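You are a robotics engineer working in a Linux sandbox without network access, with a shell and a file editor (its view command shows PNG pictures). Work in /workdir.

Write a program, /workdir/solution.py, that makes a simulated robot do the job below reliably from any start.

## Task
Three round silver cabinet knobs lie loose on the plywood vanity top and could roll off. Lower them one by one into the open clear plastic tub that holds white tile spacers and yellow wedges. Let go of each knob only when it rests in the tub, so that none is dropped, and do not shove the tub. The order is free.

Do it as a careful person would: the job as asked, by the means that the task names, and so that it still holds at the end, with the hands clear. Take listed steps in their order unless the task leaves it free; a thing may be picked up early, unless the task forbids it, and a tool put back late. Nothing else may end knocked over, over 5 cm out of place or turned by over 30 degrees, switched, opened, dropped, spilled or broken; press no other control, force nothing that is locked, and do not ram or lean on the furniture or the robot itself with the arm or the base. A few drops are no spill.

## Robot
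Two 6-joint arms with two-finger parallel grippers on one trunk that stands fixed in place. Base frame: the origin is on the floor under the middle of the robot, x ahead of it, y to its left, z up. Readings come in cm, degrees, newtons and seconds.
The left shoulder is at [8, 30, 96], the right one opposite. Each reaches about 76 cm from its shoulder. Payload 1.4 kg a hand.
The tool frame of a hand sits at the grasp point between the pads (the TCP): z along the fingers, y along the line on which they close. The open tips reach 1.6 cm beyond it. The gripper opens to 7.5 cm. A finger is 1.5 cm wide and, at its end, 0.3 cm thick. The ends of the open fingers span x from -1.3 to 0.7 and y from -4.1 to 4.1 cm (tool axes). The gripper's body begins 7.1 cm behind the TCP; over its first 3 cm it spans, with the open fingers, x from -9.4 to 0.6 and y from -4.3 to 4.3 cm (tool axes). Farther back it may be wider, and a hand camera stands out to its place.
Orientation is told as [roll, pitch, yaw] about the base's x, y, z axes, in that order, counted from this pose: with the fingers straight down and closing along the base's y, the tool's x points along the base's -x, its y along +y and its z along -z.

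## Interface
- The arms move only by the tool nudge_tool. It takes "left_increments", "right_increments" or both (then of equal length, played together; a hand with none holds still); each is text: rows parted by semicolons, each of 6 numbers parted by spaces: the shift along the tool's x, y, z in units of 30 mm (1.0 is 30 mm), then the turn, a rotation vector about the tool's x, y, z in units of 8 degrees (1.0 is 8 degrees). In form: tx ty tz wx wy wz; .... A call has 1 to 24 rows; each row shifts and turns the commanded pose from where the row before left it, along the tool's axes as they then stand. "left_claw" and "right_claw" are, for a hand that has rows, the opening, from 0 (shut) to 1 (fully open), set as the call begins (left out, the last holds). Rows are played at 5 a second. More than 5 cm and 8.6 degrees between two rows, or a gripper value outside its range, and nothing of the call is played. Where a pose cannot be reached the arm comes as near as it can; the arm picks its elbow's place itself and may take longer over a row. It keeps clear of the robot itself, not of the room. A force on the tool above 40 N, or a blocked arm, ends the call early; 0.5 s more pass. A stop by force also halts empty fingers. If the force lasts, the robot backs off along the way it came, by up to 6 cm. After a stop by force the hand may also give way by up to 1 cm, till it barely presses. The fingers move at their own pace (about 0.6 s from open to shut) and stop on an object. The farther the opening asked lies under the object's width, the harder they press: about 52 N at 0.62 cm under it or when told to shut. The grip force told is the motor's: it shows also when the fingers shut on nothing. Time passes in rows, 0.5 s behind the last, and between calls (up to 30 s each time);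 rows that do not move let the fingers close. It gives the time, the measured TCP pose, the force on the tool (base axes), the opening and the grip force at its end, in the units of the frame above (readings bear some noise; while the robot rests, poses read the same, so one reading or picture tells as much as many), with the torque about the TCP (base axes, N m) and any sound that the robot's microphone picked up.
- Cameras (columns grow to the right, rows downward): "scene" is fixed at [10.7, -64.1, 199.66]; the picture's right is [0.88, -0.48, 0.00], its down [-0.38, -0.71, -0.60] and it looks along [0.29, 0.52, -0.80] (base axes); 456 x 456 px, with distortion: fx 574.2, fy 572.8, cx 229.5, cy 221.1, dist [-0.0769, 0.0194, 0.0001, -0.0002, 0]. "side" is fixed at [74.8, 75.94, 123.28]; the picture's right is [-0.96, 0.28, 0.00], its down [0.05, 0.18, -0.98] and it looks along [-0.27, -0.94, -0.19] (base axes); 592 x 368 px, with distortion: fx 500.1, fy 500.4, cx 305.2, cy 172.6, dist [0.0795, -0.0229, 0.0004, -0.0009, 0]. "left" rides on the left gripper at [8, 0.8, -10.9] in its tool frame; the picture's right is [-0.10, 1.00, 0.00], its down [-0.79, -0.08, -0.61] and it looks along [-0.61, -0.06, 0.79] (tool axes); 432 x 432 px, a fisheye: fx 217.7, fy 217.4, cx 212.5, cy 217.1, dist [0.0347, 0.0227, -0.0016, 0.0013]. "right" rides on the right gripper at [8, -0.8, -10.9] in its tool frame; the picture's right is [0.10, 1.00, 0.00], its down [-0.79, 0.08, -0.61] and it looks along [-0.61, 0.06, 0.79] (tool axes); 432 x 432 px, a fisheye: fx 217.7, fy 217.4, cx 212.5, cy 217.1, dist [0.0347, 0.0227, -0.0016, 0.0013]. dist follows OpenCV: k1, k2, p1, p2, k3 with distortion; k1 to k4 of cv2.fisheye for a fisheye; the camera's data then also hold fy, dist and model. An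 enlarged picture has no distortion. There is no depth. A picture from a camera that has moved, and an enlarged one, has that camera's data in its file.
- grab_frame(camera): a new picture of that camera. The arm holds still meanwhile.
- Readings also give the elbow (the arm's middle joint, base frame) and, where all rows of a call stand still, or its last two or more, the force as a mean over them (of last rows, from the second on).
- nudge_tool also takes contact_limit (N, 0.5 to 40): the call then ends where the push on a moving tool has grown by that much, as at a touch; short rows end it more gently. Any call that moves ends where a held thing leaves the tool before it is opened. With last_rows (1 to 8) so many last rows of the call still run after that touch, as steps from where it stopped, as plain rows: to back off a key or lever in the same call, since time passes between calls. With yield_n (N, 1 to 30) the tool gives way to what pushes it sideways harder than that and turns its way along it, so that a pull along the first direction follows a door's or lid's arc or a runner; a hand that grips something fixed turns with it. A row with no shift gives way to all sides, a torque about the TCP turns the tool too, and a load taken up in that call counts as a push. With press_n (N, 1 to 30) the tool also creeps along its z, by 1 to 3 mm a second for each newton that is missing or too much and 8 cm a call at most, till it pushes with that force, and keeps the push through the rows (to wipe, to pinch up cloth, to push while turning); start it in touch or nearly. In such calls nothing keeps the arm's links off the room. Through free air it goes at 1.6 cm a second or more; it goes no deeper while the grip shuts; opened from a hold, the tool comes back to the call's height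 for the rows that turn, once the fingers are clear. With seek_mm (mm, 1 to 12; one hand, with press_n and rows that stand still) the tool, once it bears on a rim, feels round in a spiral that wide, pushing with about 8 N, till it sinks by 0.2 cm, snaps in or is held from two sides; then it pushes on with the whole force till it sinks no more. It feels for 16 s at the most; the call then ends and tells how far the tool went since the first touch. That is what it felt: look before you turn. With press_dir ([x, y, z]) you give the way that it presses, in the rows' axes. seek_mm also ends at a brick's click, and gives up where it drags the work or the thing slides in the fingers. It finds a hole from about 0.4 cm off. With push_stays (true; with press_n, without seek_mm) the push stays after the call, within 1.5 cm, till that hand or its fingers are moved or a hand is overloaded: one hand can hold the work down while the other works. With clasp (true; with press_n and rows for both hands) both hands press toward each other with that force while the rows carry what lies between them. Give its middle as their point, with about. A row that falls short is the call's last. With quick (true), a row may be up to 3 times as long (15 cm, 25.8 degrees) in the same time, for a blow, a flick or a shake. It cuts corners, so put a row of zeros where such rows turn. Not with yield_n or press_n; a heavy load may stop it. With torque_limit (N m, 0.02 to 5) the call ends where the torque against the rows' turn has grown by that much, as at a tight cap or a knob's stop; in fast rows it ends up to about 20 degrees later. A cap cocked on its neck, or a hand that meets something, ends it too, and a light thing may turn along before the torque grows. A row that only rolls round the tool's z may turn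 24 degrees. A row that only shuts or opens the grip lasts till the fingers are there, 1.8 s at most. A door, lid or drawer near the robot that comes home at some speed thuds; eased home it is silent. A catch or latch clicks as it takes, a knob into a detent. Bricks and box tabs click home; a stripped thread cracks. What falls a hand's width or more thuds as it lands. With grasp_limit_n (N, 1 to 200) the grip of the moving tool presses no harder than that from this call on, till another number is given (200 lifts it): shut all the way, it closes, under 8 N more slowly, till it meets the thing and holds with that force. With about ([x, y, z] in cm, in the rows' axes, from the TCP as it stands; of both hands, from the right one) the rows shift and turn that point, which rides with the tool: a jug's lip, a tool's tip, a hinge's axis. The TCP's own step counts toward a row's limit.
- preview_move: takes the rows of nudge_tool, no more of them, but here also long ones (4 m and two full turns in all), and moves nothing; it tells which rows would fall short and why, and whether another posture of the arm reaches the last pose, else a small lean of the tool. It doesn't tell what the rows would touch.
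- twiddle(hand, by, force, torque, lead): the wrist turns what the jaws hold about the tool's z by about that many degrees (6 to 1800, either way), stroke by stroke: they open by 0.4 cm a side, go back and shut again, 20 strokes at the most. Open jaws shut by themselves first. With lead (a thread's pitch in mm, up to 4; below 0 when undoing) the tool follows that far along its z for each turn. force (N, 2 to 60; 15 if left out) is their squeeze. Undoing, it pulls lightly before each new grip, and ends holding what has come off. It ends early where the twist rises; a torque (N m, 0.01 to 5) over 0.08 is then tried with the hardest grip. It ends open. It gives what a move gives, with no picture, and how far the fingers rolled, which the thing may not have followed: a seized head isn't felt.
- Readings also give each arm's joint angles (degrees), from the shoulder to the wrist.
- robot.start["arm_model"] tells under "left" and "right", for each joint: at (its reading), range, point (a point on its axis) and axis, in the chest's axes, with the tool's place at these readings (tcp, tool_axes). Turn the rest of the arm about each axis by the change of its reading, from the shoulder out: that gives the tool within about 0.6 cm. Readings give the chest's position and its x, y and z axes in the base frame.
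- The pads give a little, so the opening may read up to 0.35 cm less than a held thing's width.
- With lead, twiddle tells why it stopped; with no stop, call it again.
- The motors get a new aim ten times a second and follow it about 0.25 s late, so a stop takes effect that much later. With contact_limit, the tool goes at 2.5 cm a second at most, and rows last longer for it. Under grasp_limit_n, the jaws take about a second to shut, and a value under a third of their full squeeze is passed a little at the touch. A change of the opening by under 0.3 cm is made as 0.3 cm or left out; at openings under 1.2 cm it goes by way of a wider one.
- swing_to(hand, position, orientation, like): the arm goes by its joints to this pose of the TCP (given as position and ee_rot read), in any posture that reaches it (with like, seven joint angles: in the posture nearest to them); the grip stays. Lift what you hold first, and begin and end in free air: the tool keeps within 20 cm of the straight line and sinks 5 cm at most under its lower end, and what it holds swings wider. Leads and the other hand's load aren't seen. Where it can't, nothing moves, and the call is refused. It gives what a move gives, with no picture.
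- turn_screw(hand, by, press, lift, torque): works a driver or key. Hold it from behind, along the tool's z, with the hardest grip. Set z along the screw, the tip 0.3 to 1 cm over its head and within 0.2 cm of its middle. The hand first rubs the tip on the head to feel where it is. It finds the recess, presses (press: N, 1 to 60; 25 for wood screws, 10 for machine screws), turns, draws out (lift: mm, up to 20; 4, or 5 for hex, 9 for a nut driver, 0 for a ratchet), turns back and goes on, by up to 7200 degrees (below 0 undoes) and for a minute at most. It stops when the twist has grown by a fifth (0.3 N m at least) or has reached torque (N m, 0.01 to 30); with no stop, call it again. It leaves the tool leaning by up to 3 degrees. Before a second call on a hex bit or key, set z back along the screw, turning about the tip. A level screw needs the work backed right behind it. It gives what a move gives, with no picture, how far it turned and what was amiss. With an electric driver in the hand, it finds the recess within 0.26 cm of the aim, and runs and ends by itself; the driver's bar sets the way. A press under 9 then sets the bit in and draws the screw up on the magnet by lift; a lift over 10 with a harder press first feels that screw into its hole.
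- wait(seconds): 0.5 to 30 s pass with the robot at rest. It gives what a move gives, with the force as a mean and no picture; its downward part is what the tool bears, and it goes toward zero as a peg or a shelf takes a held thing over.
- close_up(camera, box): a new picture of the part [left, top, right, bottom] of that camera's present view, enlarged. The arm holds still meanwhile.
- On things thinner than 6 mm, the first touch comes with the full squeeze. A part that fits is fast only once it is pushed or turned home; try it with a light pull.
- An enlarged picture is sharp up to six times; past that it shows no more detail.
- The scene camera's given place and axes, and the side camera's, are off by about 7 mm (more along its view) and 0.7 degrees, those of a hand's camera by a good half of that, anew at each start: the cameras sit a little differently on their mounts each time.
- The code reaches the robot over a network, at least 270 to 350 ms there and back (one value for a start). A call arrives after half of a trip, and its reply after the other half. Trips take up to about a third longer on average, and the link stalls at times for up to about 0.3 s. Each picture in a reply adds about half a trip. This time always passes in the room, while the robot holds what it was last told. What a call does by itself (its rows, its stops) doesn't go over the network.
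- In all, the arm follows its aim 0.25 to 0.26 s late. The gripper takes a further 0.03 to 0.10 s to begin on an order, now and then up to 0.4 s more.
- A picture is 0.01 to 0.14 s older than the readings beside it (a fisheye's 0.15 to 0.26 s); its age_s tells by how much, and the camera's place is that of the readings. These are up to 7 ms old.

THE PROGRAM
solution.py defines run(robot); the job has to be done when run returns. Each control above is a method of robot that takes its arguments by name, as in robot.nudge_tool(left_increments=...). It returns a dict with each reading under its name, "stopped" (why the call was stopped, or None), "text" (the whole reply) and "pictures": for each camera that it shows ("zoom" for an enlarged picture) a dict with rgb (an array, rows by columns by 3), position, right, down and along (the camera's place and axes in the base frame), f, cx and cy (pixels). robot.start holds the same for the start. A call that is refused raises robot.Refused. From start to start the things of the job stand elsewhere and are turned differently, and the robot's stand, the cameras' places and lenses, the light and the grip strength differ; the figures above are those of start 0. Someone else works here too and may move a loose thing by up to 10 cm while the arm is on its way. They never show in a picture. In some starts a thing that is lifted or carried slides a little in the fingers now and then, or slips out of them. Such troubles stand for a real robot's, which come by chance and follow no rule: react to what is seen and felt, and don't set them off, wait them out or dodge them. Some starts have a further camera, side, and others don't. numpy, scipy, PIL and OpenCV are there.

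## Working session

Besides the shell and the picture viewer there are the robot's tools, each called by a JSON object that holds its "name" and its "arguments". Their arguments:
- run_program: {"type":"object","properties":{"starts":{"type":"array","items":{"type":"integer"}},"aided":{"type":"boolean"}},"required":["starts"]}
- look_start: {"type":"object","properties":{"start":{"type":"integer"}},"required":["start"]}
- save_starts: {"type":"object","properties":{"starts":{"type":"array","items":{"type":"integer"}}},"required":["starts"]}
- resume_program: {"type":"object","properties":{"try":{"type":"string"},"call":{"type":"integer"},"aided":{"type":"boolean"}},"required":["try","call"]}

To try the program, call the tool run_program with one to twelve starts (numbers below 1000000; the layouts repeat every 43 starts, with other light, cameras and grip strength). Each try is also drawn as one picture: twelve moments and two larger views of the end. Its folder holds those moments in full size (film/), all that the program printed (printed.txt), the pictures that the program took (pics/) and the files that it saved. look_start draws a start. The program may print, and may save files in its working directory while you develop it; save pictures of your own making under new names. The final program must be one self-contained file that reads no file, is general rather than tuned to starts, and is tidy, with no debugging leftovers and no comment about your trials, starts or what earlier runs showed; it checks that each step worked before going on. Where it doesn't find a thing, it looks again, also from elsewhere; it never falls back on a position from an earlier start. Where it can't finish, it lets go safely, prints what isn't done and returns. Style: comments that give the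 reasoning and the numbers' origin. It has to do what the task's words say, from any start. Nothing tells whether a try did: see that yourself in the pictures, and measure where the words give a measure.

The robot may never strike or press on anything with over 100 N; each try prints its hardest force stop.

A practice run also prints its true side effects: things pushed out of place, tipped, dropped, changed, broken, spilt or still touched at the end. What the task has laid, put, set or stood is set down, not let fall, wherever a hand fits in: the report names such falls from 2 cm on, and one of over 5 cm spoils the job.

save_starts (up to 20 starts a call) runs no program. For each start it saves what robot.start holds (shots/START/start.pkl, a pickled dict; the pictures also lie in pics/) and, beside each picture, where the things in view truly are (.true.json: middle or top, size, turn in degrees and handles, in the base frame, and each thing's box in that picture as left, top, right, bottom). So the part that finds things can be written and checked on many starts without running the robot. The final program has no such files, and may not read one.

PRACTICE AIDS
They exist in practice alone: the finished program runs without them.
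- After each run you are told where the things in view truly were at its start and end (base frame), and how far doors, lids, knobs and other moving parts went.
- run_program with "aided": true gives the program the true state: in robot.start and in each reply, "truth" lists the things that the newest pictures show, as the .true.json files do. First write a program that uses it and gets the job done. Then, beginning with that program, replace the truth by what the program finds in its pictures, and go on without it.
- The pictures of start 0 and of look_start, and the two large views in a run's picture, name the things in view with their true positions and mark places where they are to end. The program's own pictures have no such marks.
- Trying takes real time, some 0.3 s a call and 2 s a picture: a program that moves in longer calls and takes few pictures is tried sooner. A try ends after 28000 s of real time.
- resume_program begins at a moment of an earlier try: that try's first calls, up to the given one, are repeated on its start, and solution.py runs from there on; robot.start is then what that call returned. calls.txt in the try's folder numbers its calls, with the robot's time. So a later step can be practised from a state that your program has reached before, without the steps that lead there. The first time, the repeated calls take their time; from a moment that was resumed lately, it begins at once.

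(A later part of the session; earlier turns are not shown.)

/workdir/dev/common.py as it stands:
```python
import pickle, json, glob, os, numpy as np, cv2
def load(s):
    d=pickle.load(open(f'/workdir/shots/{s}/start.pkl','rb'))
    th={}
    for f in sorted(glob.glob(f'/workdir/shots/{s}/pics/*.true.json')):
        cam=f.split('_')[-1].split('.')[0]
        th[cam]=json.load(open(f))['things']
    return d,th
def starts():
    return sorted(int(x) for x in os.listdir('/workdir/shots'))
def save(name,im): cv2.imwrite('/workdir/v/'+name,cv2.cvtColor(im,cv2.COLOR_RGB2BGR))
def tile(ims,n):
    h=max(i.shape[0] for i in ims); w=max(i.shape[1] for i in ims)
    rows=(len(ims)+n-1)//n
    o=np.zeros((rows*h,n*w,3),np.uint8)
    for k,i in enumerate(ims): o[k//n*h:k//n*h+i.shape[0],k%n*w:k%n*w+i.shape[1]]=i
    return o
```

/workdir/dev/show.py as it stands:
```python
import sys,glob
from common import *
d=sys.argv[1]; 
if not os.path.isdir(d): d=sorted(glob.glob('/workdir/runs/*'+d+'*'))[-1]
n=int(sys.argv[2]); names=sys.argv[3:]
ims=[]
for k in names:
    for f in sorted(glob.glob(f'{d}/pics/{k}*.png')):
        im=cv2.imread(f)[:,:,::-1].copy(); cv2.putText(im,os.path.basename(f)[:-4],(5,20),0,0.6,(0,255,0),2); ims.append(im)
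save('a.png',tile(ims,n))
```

{"name": "run_program", "arguments": {"starts": [1,18], "aided": true}}

```text
start 1: the program ran to its end; ended at 57 s after 44 calls; force stops 0; side effects: none; picture: runs/005_start1/film.png
truly, at the start (base frame, cm): cabinet knob middle [56.1, 27.4, 90.8], turned 81.0 degrees; clear plastic tub middle [61.5, 0.7, 93.5], turned -90.0 degrees; cabinet knob middle [50.3, -3.7, 90.8], turned -38.0 degrees; cabinet knob middle [47.3, 20.5, 90.8], turned 98.0 degrees; construction screw middle [45.9, -19.5, 90.4], turned -88.0 degrees; construction screw middle [45.9, -19.5, 91.2], turned 92.0 degrees; construction screw middle [45.9, -19.5, 92.0], turned -88.0 degrees; construction screw middle [45.9, -19.5, 92.8], turned 91.0 degrees; construction screw middle [47.0, -20.1, 90.4], turned 92.0 degrees; construction screw middle [45.9, -19.5, 93.6], turned -88.0 degrees; construction screw middle [47.0, -20.1, 91.2], turned -88.0 degrees; construction screw middle [47.0, -20.1, 92.0], turned 92.0 degrees; construction screw middle [47.0, -20.1, 92.8], turned -88.0 degrees; construction screw middle [47.0, -20.1, 93.6], turned 91.0 degrees; construction screw middle [48.0, -19.4, 90.4], turned -89.0 degrees; construction screw middle [48.0, -19.4, 91.2], turned 92.0 degrees
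truly, at the end (base frame, cm): cabinet knob middle [56.1, 27.4, 90.8], turned 81.0 degrees; clear plastic tub middle [61.5, 0.7, 93.5], turned -90.0 degrees; cabinet knob middle [50.3, -3.7, 90.8], turned -38.0 degrees; cabinet knob middle [47.5, 20.0, 90.9], turned 98.0 degrees; tile spacer middle [56.8, 5.1, 91.2], turned -97.0 degrees; tile spacer middle [56.8, 5.1, 90.7], turned -64.0 degrees; tile spacer middle [56.8, 5.1, 90.2], turned -119.0 degrees; construction screw middle [45.9, -19.5, 90.4], turned -88.0 degrees; construction screw middle [45.9, -19.5, 91.2], turned 92.0 degrees; construction screw middle [45.9, -19.5, 92.0], turned -88.0 degrees; construction screw middle [45.9, -19.5, 92.8], turned 91.0 degrees; construction screw middle [47.0, -20.1, 90.4], turned 92.0 degrees; construction screw middle [45.9, -19.5, 93.6], turned -88.0 degrees; construction screw middle [47.0, -20.1, 91.2], turned -88.0 degrees; construction screw middle [47.0, -20.1, 92.0], turned 92.0 degrees; tile spacer middle [59.8, 5.2, 91.2], turned -94.0 degrees
abin', [50.3, -3.7, 90.8], 0), ('cabin', [47.4, 20.2, 92.7], 0)]
move left t 40.5 cmd [47.62 19.92 92.36] err [-0.    0.07  0.5 ] rerr [-0.14 -0.17  0.02] F [ 1.9 -0.4  1. ] w 2.46 12.5 None [] [13.5, 26.0, 0.0, 84.1, 49.6, 90.1, 0.6]
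move left t 41.8 cmd [47.62 19.92 92.36] err [0.01 0.05 0.36] rerr [-0.16 -0.27  0.02] F [ 1.1 -0.2  1.8] w 4.87 0.0 None [] [13.5, 26.0, 0.0, 84.5, 49.2, 90.1, 0.6]
   LOOK sc 0.55 q 0.64 foot [47.64 20.02 89.47] axis [-0.26  1.24] tip fwd -0.09 lat -0.08 h 1.51 [('cabin', [56.1, 27.4, 90.8], 0), ('clear', [61.5, 0.7, 93.5], 0), ('cabin', [50.3, -3.7, 90.8], 0), ('cabin', [47.7, 20.3, 90.9], 0)]
move left t 43.8 cmd [47.73 19.98 90.96] err [0.12 0.02 0.57] rerr [-0.27 -0.76  0.12] F [0.2 0.4 2.1] w 4.87 0.1 None [] [13.4, 26.3, 0.0, 86.9, 46.0, 90.1, 0.6]
corr left t 44.8 cmd [47.63 20.   90.78] err [0.14 0.01 0.56] rerr [-0.36 -0.74  0.08] F [2.2 0.  3.2] w 4.87 0.2 None [] [13.4, 26.3, 0.0, 87.3, 45.7, 90.1, 0.6]
   LOOK sc 0.53 q 0.68 foot [47.7  20.11 89.46] axis [-0.59  1.11] tip fwd 0.01 lat -0.09 h 0.14 [('cabin', [56.1, 27.4, 90.8], 0), ('clear', [61.5, 0.7, 93.5], 0), ('cabin', [50.3, -3.7, 90.8], 0), ('cabin', [47.7, 20.3, 90.9], 0)]
move left t 48.2 cmd [47.63 20.   90.78] err [ 0.14 -0.13  0.55] rerr [-0.61 -0.58 -0.02] F [-2.2  0.3  1.2] w 2.86 14.2 None [] [13.5, 26.3, 0.0, 87.2, 45.7, 89.8, 0.6]
   LOOK sc 0.50 q 0.69 foot [47.56 19.89 89.45] axis [-0.5   1.12] tip fwd 0.12 lat 0.02 h 0.13 [('cabin', [56.1, 27.4, 90.8], 0), ('clear', [61.5, 0.7, 93.5], 0), ('cabin', [50.3, -3.7, 90.8], 0), ('cabin', [47.6, 20.0, 90.9], 0)]
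move left t 50.4 cmd [47.63 20.   92.78] err [-0.36 -0.08 -0.54] rerr [-0.19  0.86 -0.08] F [-2.7  0.5 -1.8] w 2.86 13.8 None [] [13.6, 26.4, 0.0, 84.8, 49.6, 89.8, 0.7]
move left t 53.0 cmd [47.63 20.   92.78] err [-0.35 -0.08 -0.53] rerr [-0.19  0.86 -0.08] F [-2.1  0.4 -2.3] w 2.86 13.7 None [] [13.6, 26.4, 0.0, 84.8, 49.6, 89.8, 0.7]
   LOOK sc 0.52 q 0.72 foot [47.15 19.9  90.35] axis [0.73 0.89] tip fwd -0.01 lat 0.04 h 0.16 [('cabin', [56.1, 27.4, 90.8], 0), ('clear', [61.5, 0.7, 93.5], 0), ('cabin', [50.3, -3.7, 90.8], 0), ('cabin', [47.1, 20.1, 91.7], 2)]
move left t 55.2 cmd [47.63 20.   90.78] err [ 0.03 -0.12  0.55] rerr [-0.46 -0.31  0.02] F [-0.1  0.1  2.3] w 2.86 13.9 None [] [13.5, 26.5, 0.0, 87.0, 46.2, 89.8, 0.6]
move left t 56.5 cmd [47.63 20.   90.78] err [0.16 0.45 0.62] rerr [ 0.64 -0.56  0.53] F [0.8 1.  2.8] w 4.84 0.2 None [] [13.2, 26.4, 0.0, 87.0, 46.2, 90.9, 0.4]

start 18: the program ran to its end; ended at 55 s after 42 calls; force stops 0; side effects: none; picture: runs/005_start18/film.png
truly, at the start (base frame, cm): cabinet knob middle [48.8, 29.8, 90.8], turned 71.0 degrees; clear plastic tub middle [58.9, 2.8, 93.5], turned 111.0 degrees; cabinet knob middle [42.8, -5.6, 90.8], turned 133.0 degrees; cabinet knob middle [44.2, 9.8, 90.8], turned -16.0 degrees; construction screw middle [45.9, -19.5, 90.4], turned -88.0 degrees; construction screw middle [45.9, -19.5, 91.2], turned 92.0 degrees; construction screw middle [45.9, -19.5, 92.0], turned -88.0 degrees; construction screw middle [45.9, -19.5, 92.8], turned 91.0 degrees; construction screw middle [47.0, -20.1, 90.4], turned 92.0 degrees; construction screw middle [45.9, -19.5, 93.6], turned -88.0 degrees; construction screw middle [47.0, -20.1, 91.2], turned -88.0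 degrees; construction screw middle [47.0, -20.1, 92.0], turned 92.0 degrees; construction screw middle [47.0, -20.1, 92.8], turned -88.0 degrees; construction screw middle [47.0, -20.1, 93.6], turned 91.0 degrees; construction screw middle [48.0, -19.4, 90.4], turned -89.0 degrees; construction screw middle [48.0, -19.4, 91.2], turned 92.0 degrees
truly, at the end (base frame, cm): cabinet knob middle [48.6, 29.7, 90.9], turned 71.0 degrees; clear plastic tub middle [58.9, 2.8, 93.5], turned 111.0 degrees; cabinet knob middle [42.8, -5.6, 90.8], turned 133.0 degrees; cabinet knob middle [44.2, 9.8, 90.8], turned -16.0 degrees; construction screw middle [45.9, -19.5, 90.4], turned -88.0 degrees; construction screw middle [45.9, -19.5, 91.2], turned 92.0 degrees; construction screw middle [45.9, -19.5, 92.0], turned -88.0 degrees; construction screw middle [45.9, -19.5, 92.8], turned 91.0 degrees; construction screw middle [45.9, -19.5, 93.6], turned -88.0 degrees; construction screw middle [47.0, -20.1, 92.8], turned -88.0 degrees; construction screw middle [47.0, -20.1, 93.6], turned 91.0 degrees; bit holder middle [48.6, -21.5, 94.7], turned -88.0 degrees; construction screw middle [48.0, -19.4, 93.6], turned -89.0 degrees; construction screw middle [49.0, -20.0, 93.6], turned 92.0 degrees; screw box middle [48.5, -19.7, 98.0], turned -88.0 degrees; construction screw middle [50.0, -19.3, 93.6], turned -88.0 degrees
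 [58.9, 2.8, 93.5], 0), ('cabin', [42.8, -5.6, 90.8], 0), ('cabin', [44.2, 9.8, 90.8], 0)]
move left t 39.3 cmd [48.85 29.57 92.22] err [0.03 0.05 0.27] rerr [-0.   -0.2  -0.13] F [6.2 0.5 2.1] w 2.56 9.8 None [] [0.5, 26.3, 0.0, 84.6, 48.9, 90.1, 0.1]
move left t 40.5 cmd [48.85 29.57 92.22] err [0.04 0.09 0.15] rerr [-0.   -0.2  -0.13] F [0.6 1.  0.9] w 4.86 0.2 None [] [0.5, 26.3, 0.0, 84.8, 48.7, 90.1, 0.1]
   LOOK sc 0.57 q 0.70 foot [48.84 29.68 89.78] axis [-3.32 -1.11] tip fwd -0.01 lat -0.00 h 0.84 [('cabin', [48.7, 29.7, 90.9], 0), ('clear', [58.9, 2.8, 93.5], 0), ('cabin', [42.8, -5.6, 90.8], 0), ('cabin', [44.2, 9.8, 90.8], 0)]
move left t 42.4 cmd [48.86 29.57 91.48] err [0.07 0.07 0.31] rerr [-0.   -0.5  -0.13] F [2.6 0.9 1.7] w 4.86 0.1 None [] [0.5, 26.3, 0.0, 86.2, 47.1, 90.1, 0.1]
corr left t 43.4 cmd [48.83 29.59 91.34] err [0.09 0.02 0.33] rerr [-0.   -0.5  -0.13] F [ 1.7 -0.2  2.3] w 4.86 0.1 None [] [0.5, 26.3, 0.0, 86.4, 46.8, 90.1, 0.1]
   LOOK sc 0.54 q 0.67 foot [48.78 29.64 89.79] axis [-3.33 -1.24] tip fwd 0.05 lat -0.03 h 0.14 [('cabin', [48.7, 29.7, 90.9], 0), ('clear', [58.9, 2.8, 93.5], 0), ('cabin', [42.8, -5.6, 90.8], 0), ('cabin', [44.2, 9.8, 90.8], 0)]
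move left t 47.0 cmd [48.83 29.59 91.34] err [0.08 0.03 0.31] rerr [ 0.09 -0.4  -0.1 ] F [1.3 0.2 0.8] w 2.84 15.0 None [] [0.5, 26.3, 0.0, 86.4, 46.8, 90.1, 0.1]
   LOOK sc 0.50 q 0.67 foot [48.8  29.62 89.78] axis [-3.23 -1.31] tip fwd 0.02 lat 0.00 h 0.13 [('cabin', [48.7, 29.7, 90.9], 0), ('clear', [58.9, 2.8, 93.5], 0), ('cabin', [42.8, -5.6, 90.8], 0), ('cabin', [44.2, 9.8, 90.8], 0)]
move left t 49.1 cmd [48.83 29.59 93.34] err [-0.17  0.06 -0.39] rerr [ 0.1  0.5 -0.1] F [-1.8  0.5 -1.9] w 2.84 15.0 None [] [0.5, 26.3, 0.0, 83.4, 50.8, 90.1, 0.1]
move left t 51.8 cmd [48.83 29.59 93.34] err [-0.16  0.05 -0.38] rerr [ 0.1  0.5 -0.1] F [-2.4  0.9 -1.8] w 2.84 14.8 None [] [0.5, 26.3, 0.0, 83.4, 50.8, 90.1, 0.1]
   LOOK sc 0.51 q 0.66 foot [48.6  29.67 91.04] axis [-2.64 -1.37] tip fwd -0.04 lat -0.02 h 0.18 [('cabin', [48.5, 29.7, 92.1], 1), ('clear', [58.9, 2.8, 93.5], 0), ('cabin', [42.8, -5.6, 90.8], 0), ('cabin', [44.2, 9.8, 90.8], 0)]
move left t 54.1 cmd [48.83 29.59 91.34] err [-0.02  0.11  0.37] rerr [ 0.09 -0.2   0.  ] F [1.  0.2 2.2] w 2.84 15.3 None [] [0.5, 26.3, 0.0, 86.3, 47.1, 90.1, 0.1]
move left t 55.3 cmd [48.83 29.59 91.34] err [ 0.01 -0.01  0.34] rerr [-0.19 -0.2  -0.1 ] F [-3.5  0.5  0.2] w 4.86 0.0 None [] [0.5, 26.4, 0.0, 86.3, 47.1, 89.9, 0.1]
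```

```bash
cd /workdir; for d in $(ls -d runs/* | tail -2); do echo $d; cut -c1-250 $d/printed.txt | sed 's/rerr.*F/F/; s/None \[\].*//' ; done; cd dev; python3 show.py ../$d 5 '0[0-9][0-9]_zoom'
```

```text
runs/005_start1
shift [ 0.11 -0.14 -0.45] 0.7278544863197461
[47.3 20.5 89.6] -12.954082112076291 20
move left t 2.0 cmd [30.6  30.23 99.48] err [-0.17 -0.14 -0.3 ] F [-1.9  0.7 -3.8] w 7.5 0.1 
move left t 4.2 cmd [47.41 20.48 98.34] err [-0.26  0.14  0.36] F [-7.9  2.8 -4.7] w 4.9 0.0 
move left t 5.2 cmd [47.41 20.48 95.34] err [ 0.24 -0.13  0.7 ] F [ 4.1 -0.8  3.3] w 4.9 0.0 
move left t 6.7 cmd [47.41 20.48 94.84] err [ 0.11 -0.12  0.48] F [-1.6  0.7  0.7] w 4.9 0.0 
   LOOK sc 0.63 q 0.72 foot [47.26 20.19 89.5 ] axis [-0.21  1.17] tip fwd 0.15 lat 0.14 h 4.08 [('cabin', [56.1, 27.4, 90.8], 0), ('clear', [61.5, 0.7, 93.5], 0), ('cabin', [50.3, -3.7, 90.8], 0), ('cabin', [47.3, 20.5, 90.8], 0)]
move left t 9.0 cmd [47.23 20.37 92.46] err [0.04 0.07 0.29] F [ 3.9 -0.3  2.1] w 4.9 0.1 
corr left t 10.0 cmd [47.29 20.22 92.61] err [-0.03  0.19  0.13] F [-0.6  0.  -0.3] w 4.9 0.0 
corr left t 11.0 cmd [47.36 20.1  92.77] err [-0.11  0.31  0.02] F [-3.9  1.6 -2.1] w 4.9 0.1 
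   LOOK sc 0.58 q 0.65 foot [47.27 20.26 89.48] axis [-0.49  1.11] tip fwd -0.15 lat 0.11 h 1.57 [('cabin', [56.1, 27.4, 90.8], 0), ('clear', [61.5, 0.7, 93.5], 0), ('cabin', [50.3, -3.7, 90.8], 0), ('cabin', [47.3, 20.5, 90.8], 0)]
move left t 12.7 cmd [47.48 19.96 92.9 ] err [-0.08  0.31  0.13] F [-5.4  2.  -1.9] w 4.9 0.0 
move left t 16.0 cmd [47.48 19.96 92.9 ] err [-0.09  0.3   0.13] F [-1.4  0.6  0.9] w 1.9 12.9 
   LOOK sc 0.59 q 0.71 foot [47.31 20.22 89.45] axis [-0.79  0.76] tip fwd -0.01 lat 0.04 h 1.83 [('cabin', [56.1, 27.4, 90.8], 0), ('clear', [61.5, 0.7, 93.5], 0), ('cabin', [50.3, -3.7, 90.8], 0), ('cabin', [47.3, 20.5, 90.9], 0)]
move left t 18.1 cmd [47.48 19.96 94.9 ] err [-0.1   0.15 -0.25] F [-3.2  0.7 -1.9] w 1.9 13.0 
move left t 20.7 cmd [47.48 19.96 94.9 ] err [-0.09  0.14 -0.25] F [-2.8  1.5 -2.2] w 1.88 13.3 
   LOOK sc 0.63 q 0.72 foot [47.31 20.05 91.07] axis [-0.5   0.79] tip fwd -0.02 lat 0.04 h 1.84 [('cabin', [56.1, 27.4, 90.8], 0), ('clear', [61.5, 0.7, 93.5], 0), ('cabin', [50.3, -3.7, 90.8], 0), ('cabin', [47.3, 20.3, 92.4], 0)]
move left t 22.9 cmd [47.48 19.96 92.9 ] err [-0.03  0.11  0.31] F [ 3.  -0.6  1.5] w 1.88 13.2 
move left t 24.1 cmd [47.48 19.96 92.9 ] err [-0.11  0.13  0.17] F [-2.4  2.1  0. ] w 4.9 0.0 
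   LOOK sc 0.59 q 0.66 foot [47.35 20.02 89.42] axis [-0.48  1.25] tip fwd -0.07 lat 0.03 h 1.90 [('cabin', [56.1, 27.4, 90.8], 0), ('clear', [61.5, 0.7, 93.5], 0), ('cabin', [50.3, -3.7, 90.8], 0), ('cabin', [47.3, 20.3, 90.9], 0)]
move left t 26.0 cmd [47.54 19.91 91.9 ] err [0.16 0.08 0.59] F [0.5 0.5 1.4] w 4.9 0.0 
corr left t 27.0 cmd [47.33 19.96 91.56] err [-0.01  0.1   0.18] F [ 2.2 -0.4  1.6] w 4.9 0.1 
corr left t 28.0 cmd [47.43 19.95 91.82] err [-0.11  0.14 -0.09] F [-2.   0.9 -1.7] w 4.9 0.2 
   LOOK sc 0.53 q 0.66 foot [47.33 20.07 89.5 ] axis [-0.8   1.14] tip fwd -0.12 lat 0.01 h 0.49 [('cabin', [56.1, 27.4, 90.8], 0), ('clear', [61.5, 0.7, 93.5], 0), ('cabin', [50.3, -3.7, 90.8], 0), ('cabin', [47.3, 20.3, 90.9], 0)]
move left t 29.7 cmd [47.54 19.91 92.22] err [-0.21  0.14 -0.26] F [-2.2  1.4 -1.8] w 4.9 0.2 
corr left t 30.7 cmd [47.62 19.92 92.36] err [-0.17  0.12 -0.15] F [-3.   1.9 -2. ] w 4.9 0.0 
move left t 33.5 cmd [47.62 19.92 92.36] err [-0.17  0.12 -0.12] F [-0.4  1.6  0.3] w 2.46 12.2 
   LOOK sc 0.55 q 0.66 foot [47.34 20.01 89.48] axis [-0.78  0.74] tip fwd 0.01 lat 0.04 h 1.02 [('cabin', [56.1, 27.4, 90.8], 0), ('clear', [61.5, 0.7, 93.5], 0), ('cabin', [50.3, -3.7, 90.8], 0), ('cabin', [47.3, 20.2, 90.9], 0)]
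move left t 35.8 cmd [47.62 19.92 94.36] err [-0.15  0.06 -0.33] F [-2.3  0.7 -2.8] w 2.46 12.6 
move left t 38.4 cmd [47.62 19.92 94.36] err [-0.14  0.05 -0.32] F [-2.   1.3 -2.5] w 2.46 12.3 
   LOOK sc 0.59 q 0.67 foot [47.35 19.99 91.3 ] axis [-0.55  0.75] tip fwd 0.03 lat -0.00 h 1.00 [('cabin', [56.1, 27.4, 90.8], 0), ('clear', [61.5, 0.7, 93.5], 0), ('cabin', [50.3, -3.7, 90.8], 0), ('cabin', [47.4, 20.2, 92.7], 0)]
move left t 40.5 cmd [47.62 19.92 92.36] err [-0.    0.07  0.5 ] F [ 1.9 -0.4  1. ] w 2.46 12.5 
move left t 41.8 cmd [47.62 19.92 92.36] err [0.01 0.05 0.36] F [ 1.1 -0.2  1.8] w 4.87 0.0 
   LOOK sc 0.55 q 0.64 foot [47.64 20.02 89.47] axis [-0.26  1.24] tip fwd -0.09 lat -0.08 h 1.51 [('cabin', [56.1, 27.4, 90.8], 0), ('clear', [61.5, 0.7, 93.5], 0), ('cabin', [50.3, -3.7, 90.8], 0), ('cabin', [47.7, 20.3, 90.9], 0)]
move left t 43.8 cmd [47.73 19.98 90.96] err [0.12 0.02 0.57] F [0.2 0.4 2.1] w 4.87 0.1 
corr left t 44.8 cmd [47.63 20.   90.78] err [0.14 0.01 0.56] F [2.2 0.  3.2] w 4.87 0.2 
   LOOK sc 0.53 q 0.68 foot [47.7  20.11 89.46] axis [-0.59  1.11] tip fwd 0.01 lat -0.09 h 0.14 [('cabin', [56.1, 27.4, 90.8], 0), ('clear', [61.5, 0.7, 93.5], 0), ('cabin', [50.3, -3.7, 90.8], 0), ('cabin', [47.7, 20.3, 90.9], 0)]
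move left t 48.2 cmd [47.63 20.   90.78] err [ 0.14 -0.13  0.55] F [-2.2  0.3  1.2] w 2.86 14.2 
   LOOK sc 0.50 q 0.69 foot [47.56 19.89 89.45] axis [-0.5   1.12] tip fwd 0.12 lat 0.02 h 0.13 [('cabin', [56.1, 27.4, 90.8], 0), ('clear', [61.5, 0.7, 93.5], 0), ('cabin', [50.3, -3.7, 90.8], 0), ('cabin', [47.6, 20.0, 90.9], 0)]
move left t 50.4 cmd [47.63 20.   92.78] err [-0.36 -0.08 -0.54] F [-2.7  0.5 -1.8] w 2.86 13.8 
move left t 53.0 cmd [47.63 20.   92.78] err [-0.35 -0.08 -0.53] F [-2.1  0.4 -2.3] w 2.86 13.7 
   LOOK sc 0.52 q 0.72 foot [47.15 19.9  90.35] axis [0.73 0.89] tip fwd -0.01 lat 0.04 h 0.16 [('cabin', [56.1, 27.4, 90.8], 0), ('clear', [61.5, 0.7, 93.5], 0), ('cabin', [50.3, -3.7, 90.8], 0), ('cabin', [47.1, 20.1, 91.7], 2)]
move left t 55.2 cmd [47.63 20.   90.78] err [ 0.03 -0.12  0.55] F [-0.1  0.1  2.3] w 2.86 13.9 
move left t 56.5 cmd [47.63 20.   90.78] err [0.16 0.45 0.62] F [0.8 1.  2.8] w 4.84 0.2 
runs/005_start18
shift [-0.59 -0.13  0.12] 0.7284992150472848
[48.8 29.8 89.6] -0.2677353387022084 20
move left t 2.0 cmd [30.65 30.   99.43] err [-0.05 -0.09 -0.42] F [ 3.3  0.5 -0.7] w 7.49 0.1 
move left t 4.3 cmd [48.91 29.8  98.34] err [-0.27  0.01  0.16] F [-8.3  0.7 -3.7] w 4.9 0.1 
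move left t 5.3 cmd [48.91 29.8  95.34] err [0.05 0.1  0.46] F [ 5.2 -0.6  2.1] w 4.9 0.0 
move left t 7.0 cmd [48.91 29.8  94.84] err [0.08 0.06 0.44] F [ 0.  -0.1  1.1] w 4.9 0.0 
   LOOK sc 0.62 q 0.59 foot [48.75 29.86 89.99] axis [-1.64 -0.68] tip fwd 0.24 lat 0.05 h 3.54 [('cabin', [48.8, 29.8, 90.8], 0), ('clear', [58.9, 2.8, 93.5], 0), ('cabin', [42.8, -5.6, 90.8], 0), ('cabin', [44.2, 9.8, 90.8], 0)]
move left t 9.2 cmd [48.67 29.75 93.  ] err [0.07 0.1  0.26] F [ 3.2 -0.1  2.3] w 4.9 0.0 
corr left t 10.3 cmd [48.68 29.73 93.15] err [0.04 0.07 0.  ] F [ 0.2  0.7 -0.4] w 4.9 0.2 
corr left t 11.3 cmd [48.7  29.74 93.38] err [-0.12  0.04 -0.25] F [-3.   0.4 -0.8] w 4.9 0.0 
   LOOK sc 0.56 q 0.67 foot [49.   29.74 89.79] axis [-3.33 -1.02] tip fwd -0.45 lat 0.08 h 1.63 [('cabin', [48.8, 29.8, 90.8], 0), ('clear', [58.9, 2.8, 93.5], 0), ('cabin', [42.8, -5.6, 90.8], 0), ('cabin', [44.2, 9.8, 90.8], 0)]
move left t 13.1 cmd [49.15 29.66 93.45] err [-0.03  0.12  0.21] F [-7.7  1.4 -1.7] w 4.9 0.0 
corr left t 14.2 cmd [49.08 29.59 93.08] err [0.13 0.14 0.57] F [4.5 0.8 2.9] w 4.9 0.0 
corr left t 15.2 cmd [48.93 29.57 92.72] err [0.13 0.15 0.53] F [ 3.8 -1.4  2.7] w 4.9 0.0 
move left t 18.3 cmd [48.93 29.57 92.72] err [0.09 0.09 0.36] F [ 1.  -0.5  0.9] w 2.09 10.4 
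   LOOK sc 0.57 q 0.63 foot [48.91 29.69 89.8 ] axis [-2.23 -0.73] tip fwd 0.07 lat -0.01 h 1.54 [('cabin', [48.8, 29.7, 90.9], 0), ('clear', [58.9, 2.8, 93.5], 0), ('cabin', [42.8, -5.6, 90.8], 0), ('cabin', [44.2, 9.8, 90.8], 0)]
move left t 20.6 cmd [48.93 29.57 94.72] err [-0.21  0.09 -0.3 ] F [-4.4 -0.1 -1.8] w 2.09 10.2 
move left t 23.3 cmd [48.93 29.57 94.72] err [-0.2   0.08 -0.28] F [-3.3  1.  -1.6] w 2.09 10.9 
   LOOK sc 0.61 q 0.70 foot [48.74 29.65 91.11] axis [-3.1  -0.88] tip fwd -0.05 lat 0.02 h 1.59 [('cabin', [48.5, 29.7, 92.2], 1), ('clear', [58.9, 2.8, 93.5], 0), ('cabin', [42.8, -5.6, 90.8], 0), ('cabin', [44.2, 9.8, 90.8], 0)]
move left t 25.4 cmd [48.93 29.57 92.72] err [-0.   0.1  0.4] F [1.  0.3 1.8] w 2.09 10.1 
move left t 26.7 cmd [48.93 29.57 92.72] err [0.02 0.06 0.22] F [ 1.8 -0.3  1.9] w 4.9 0.1 
   LOOK sc 0.57 q 0.67 foot [48.83 29.65 89.79] axis [-2.71 -0.77] tip fwd 0.08 lat 0.00 h 1.40 [('cabin', [48.7, 29.7, 90.9], 0), ('clear', [58.9, 2.8, 93.5], 0), ('cabin', [42.8, -5.6, 90.8], 0), ('cabin', [44.2, 9.8, 90.8], 0)]
move left t 28.4 cmd [48.85 29.57 92.22] err [0.04 0.11 0.22] F [2.  0.3 1.7] w 4.9 0.1 
   LOOK sc 0.55 q 0.69 foot [48.83 29.7  89.78] axis [-3.28 -1.14] tip fwd 0.01 lat 0.00 h 0.91 [('cabin', [48.7, 29.7, 90.9], 0), ('clear', [58.9, 2.8, 93.5], 0), ('cabin', [42.8, -5.6, 90.8], 0), ('cabin', [44.2, 9.8, 90.8], 0)]
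move left t 32.1 cmd [48.85 29.57 92.22] err [-0.03  0.09  0.17] F [-2.4 -0.3 -0.6] w 2.56 10.2 
   LOOK sc 0.52 q 0.63 foot [48.77 29.64 89.78] axis [-2.22  0.28] tip fwd -0.03 lat 0.02 h 0.87 [('cabin', [48.7, 29.7, 90.9], 1), ('clear', [58.9, 2.8, 93.5], 0), ('cabin', [42.8, -5.6, 90.8], 0), ('cabin', [44.2, 9.8, 90.8], 0)]
move left t 34.4 cmd [48.85 29.57 94.22] err [-0.14  0.12 -0.39] F [-4.5  0.  -3.7] w 2.56 9.8 
move left t 37.0 cmd [48.85 29.57 94.22] err [-0.13  0.09 -0.38] F [-3.4  0.7 -1.1] w 2.56 9.8 
   LOOK sc 0.56 q 0.66 foot [48.74 29.64 91.19] axis [-2.94 -0.66] tip fwd -0.10 lat 0.03 h 0.91 [('cabin', [48.5, 29.7, 92.3], 1), ('clear', [58.9, 2.8, 93.5], 0), ('cabin', [42.8, -5.6, 90.8], 0), ('cabin', [44.2, 9.8, 90.8], 0)]
move left t 39.3 cmd [48.85 29.57 92.22] err [0.03 0.05 0.27] F [6.2 0.5 2.1] w 2.56 9.8 
move left t 40.5 cmd [48.85 29.57 92.22] err [0.04 0.09 0.15] F [0.6 1.  0.9] w 4.86 0.2 
   LOOK sc 0.57 q 0.70 foot [48.84 29.68 89.78] axis [-3.32 -1.11] tip fwd -0.01 lat -0.00 h 0.84 [('cabin', [48.7, 29.7, 90.9], 0), ('clear', [58.9, 2.8, 93.5], 0), ('cabin', [42.8, -5.6, 90.8], 0), ('cabin', [44.2, 9.8, 90.8], 0)]
move left t 42.4 cmd [48.86 29.57 91.48] err [0.07 0.07 0.31] F [2.6 0.9 1.7] w 4.86 0.1 
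corr left t 43.4 cmd [48.83 29.59 91.34] err [0.09 0.02 0.33] F [ 1.7 -0.2  2.3] w 4.86 0.1 
   LOOK sc 0.54 q 0.67 foot [48.78 29.64 89.79] axis [-3.33 -1.24] tip fwd 0.05 lat -0.03 h 0.14 [('cabin', [48.7, 29.7, 90.9], 0), ('clear', [58.9, 2.8, 93.5], 0), ('cabin', [42.8, -5.6, 90.8], 0), ('cabin', [44.2, 9.8, 90.8], 0)]
move left t 47.0 cmd [48.83 29.59 91.34] err [0.08 0.03 0.31] F [1.3 0.2 0.8] w 2.84 15.0 
   LOOK sc 0.50 q 0.67 foot [48.8  29.62 89.78] axis [-3.23 -1.31] tip fwd 0.02 lat 0.00 h 0.13 [('cabin', [48.7, 29.7, 90.9], 0), ('clear', [58.9, 2.8, 93.5], 0), ('cabin', [42.8, -5.6, 90.8], 0), ('cabin', [44.2, 9.8, 90.8], 0)]
move left t 49.1 cmd [48.83 29.59 93.34] err [-0.17  0.06 -0.39] F [-1.8  0.5 -1.9] w 2.84 15.0 
move left t 51.8 cmd [48.83 29.59 93.34] err [-0.16  0.05 -0.38] F [-2.4  0.9 -1.8] w 2.84 14.8 
   LOOK sc 0.51 q 0.66 foot [48.6  29.67 91.04] axis [-2.64 -1.37] tip fwd -0.04 lat -0.02 h 0.18 [('cabin', [48.5, 29.7, 92.1], 1), ('clear', [58.9, 2.8, 93.5], 0), ('cabin', [42.8, -5.6, 90.8], 0), ('cabin', [44.2, 9.8, 90.8], 0)]
move left t 54.1 cmd [48.83 29.59 91.34] err [-0.02  0.11  0.37] F [1.  0.2 2.2] w 2.84 15.3 
move left t 55.3 cmd [48.83 29.59 91.34] err [ 0.01 -0.01  0.34] F [-3.5  0.5  0.2] w 4.86 0.0 
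```

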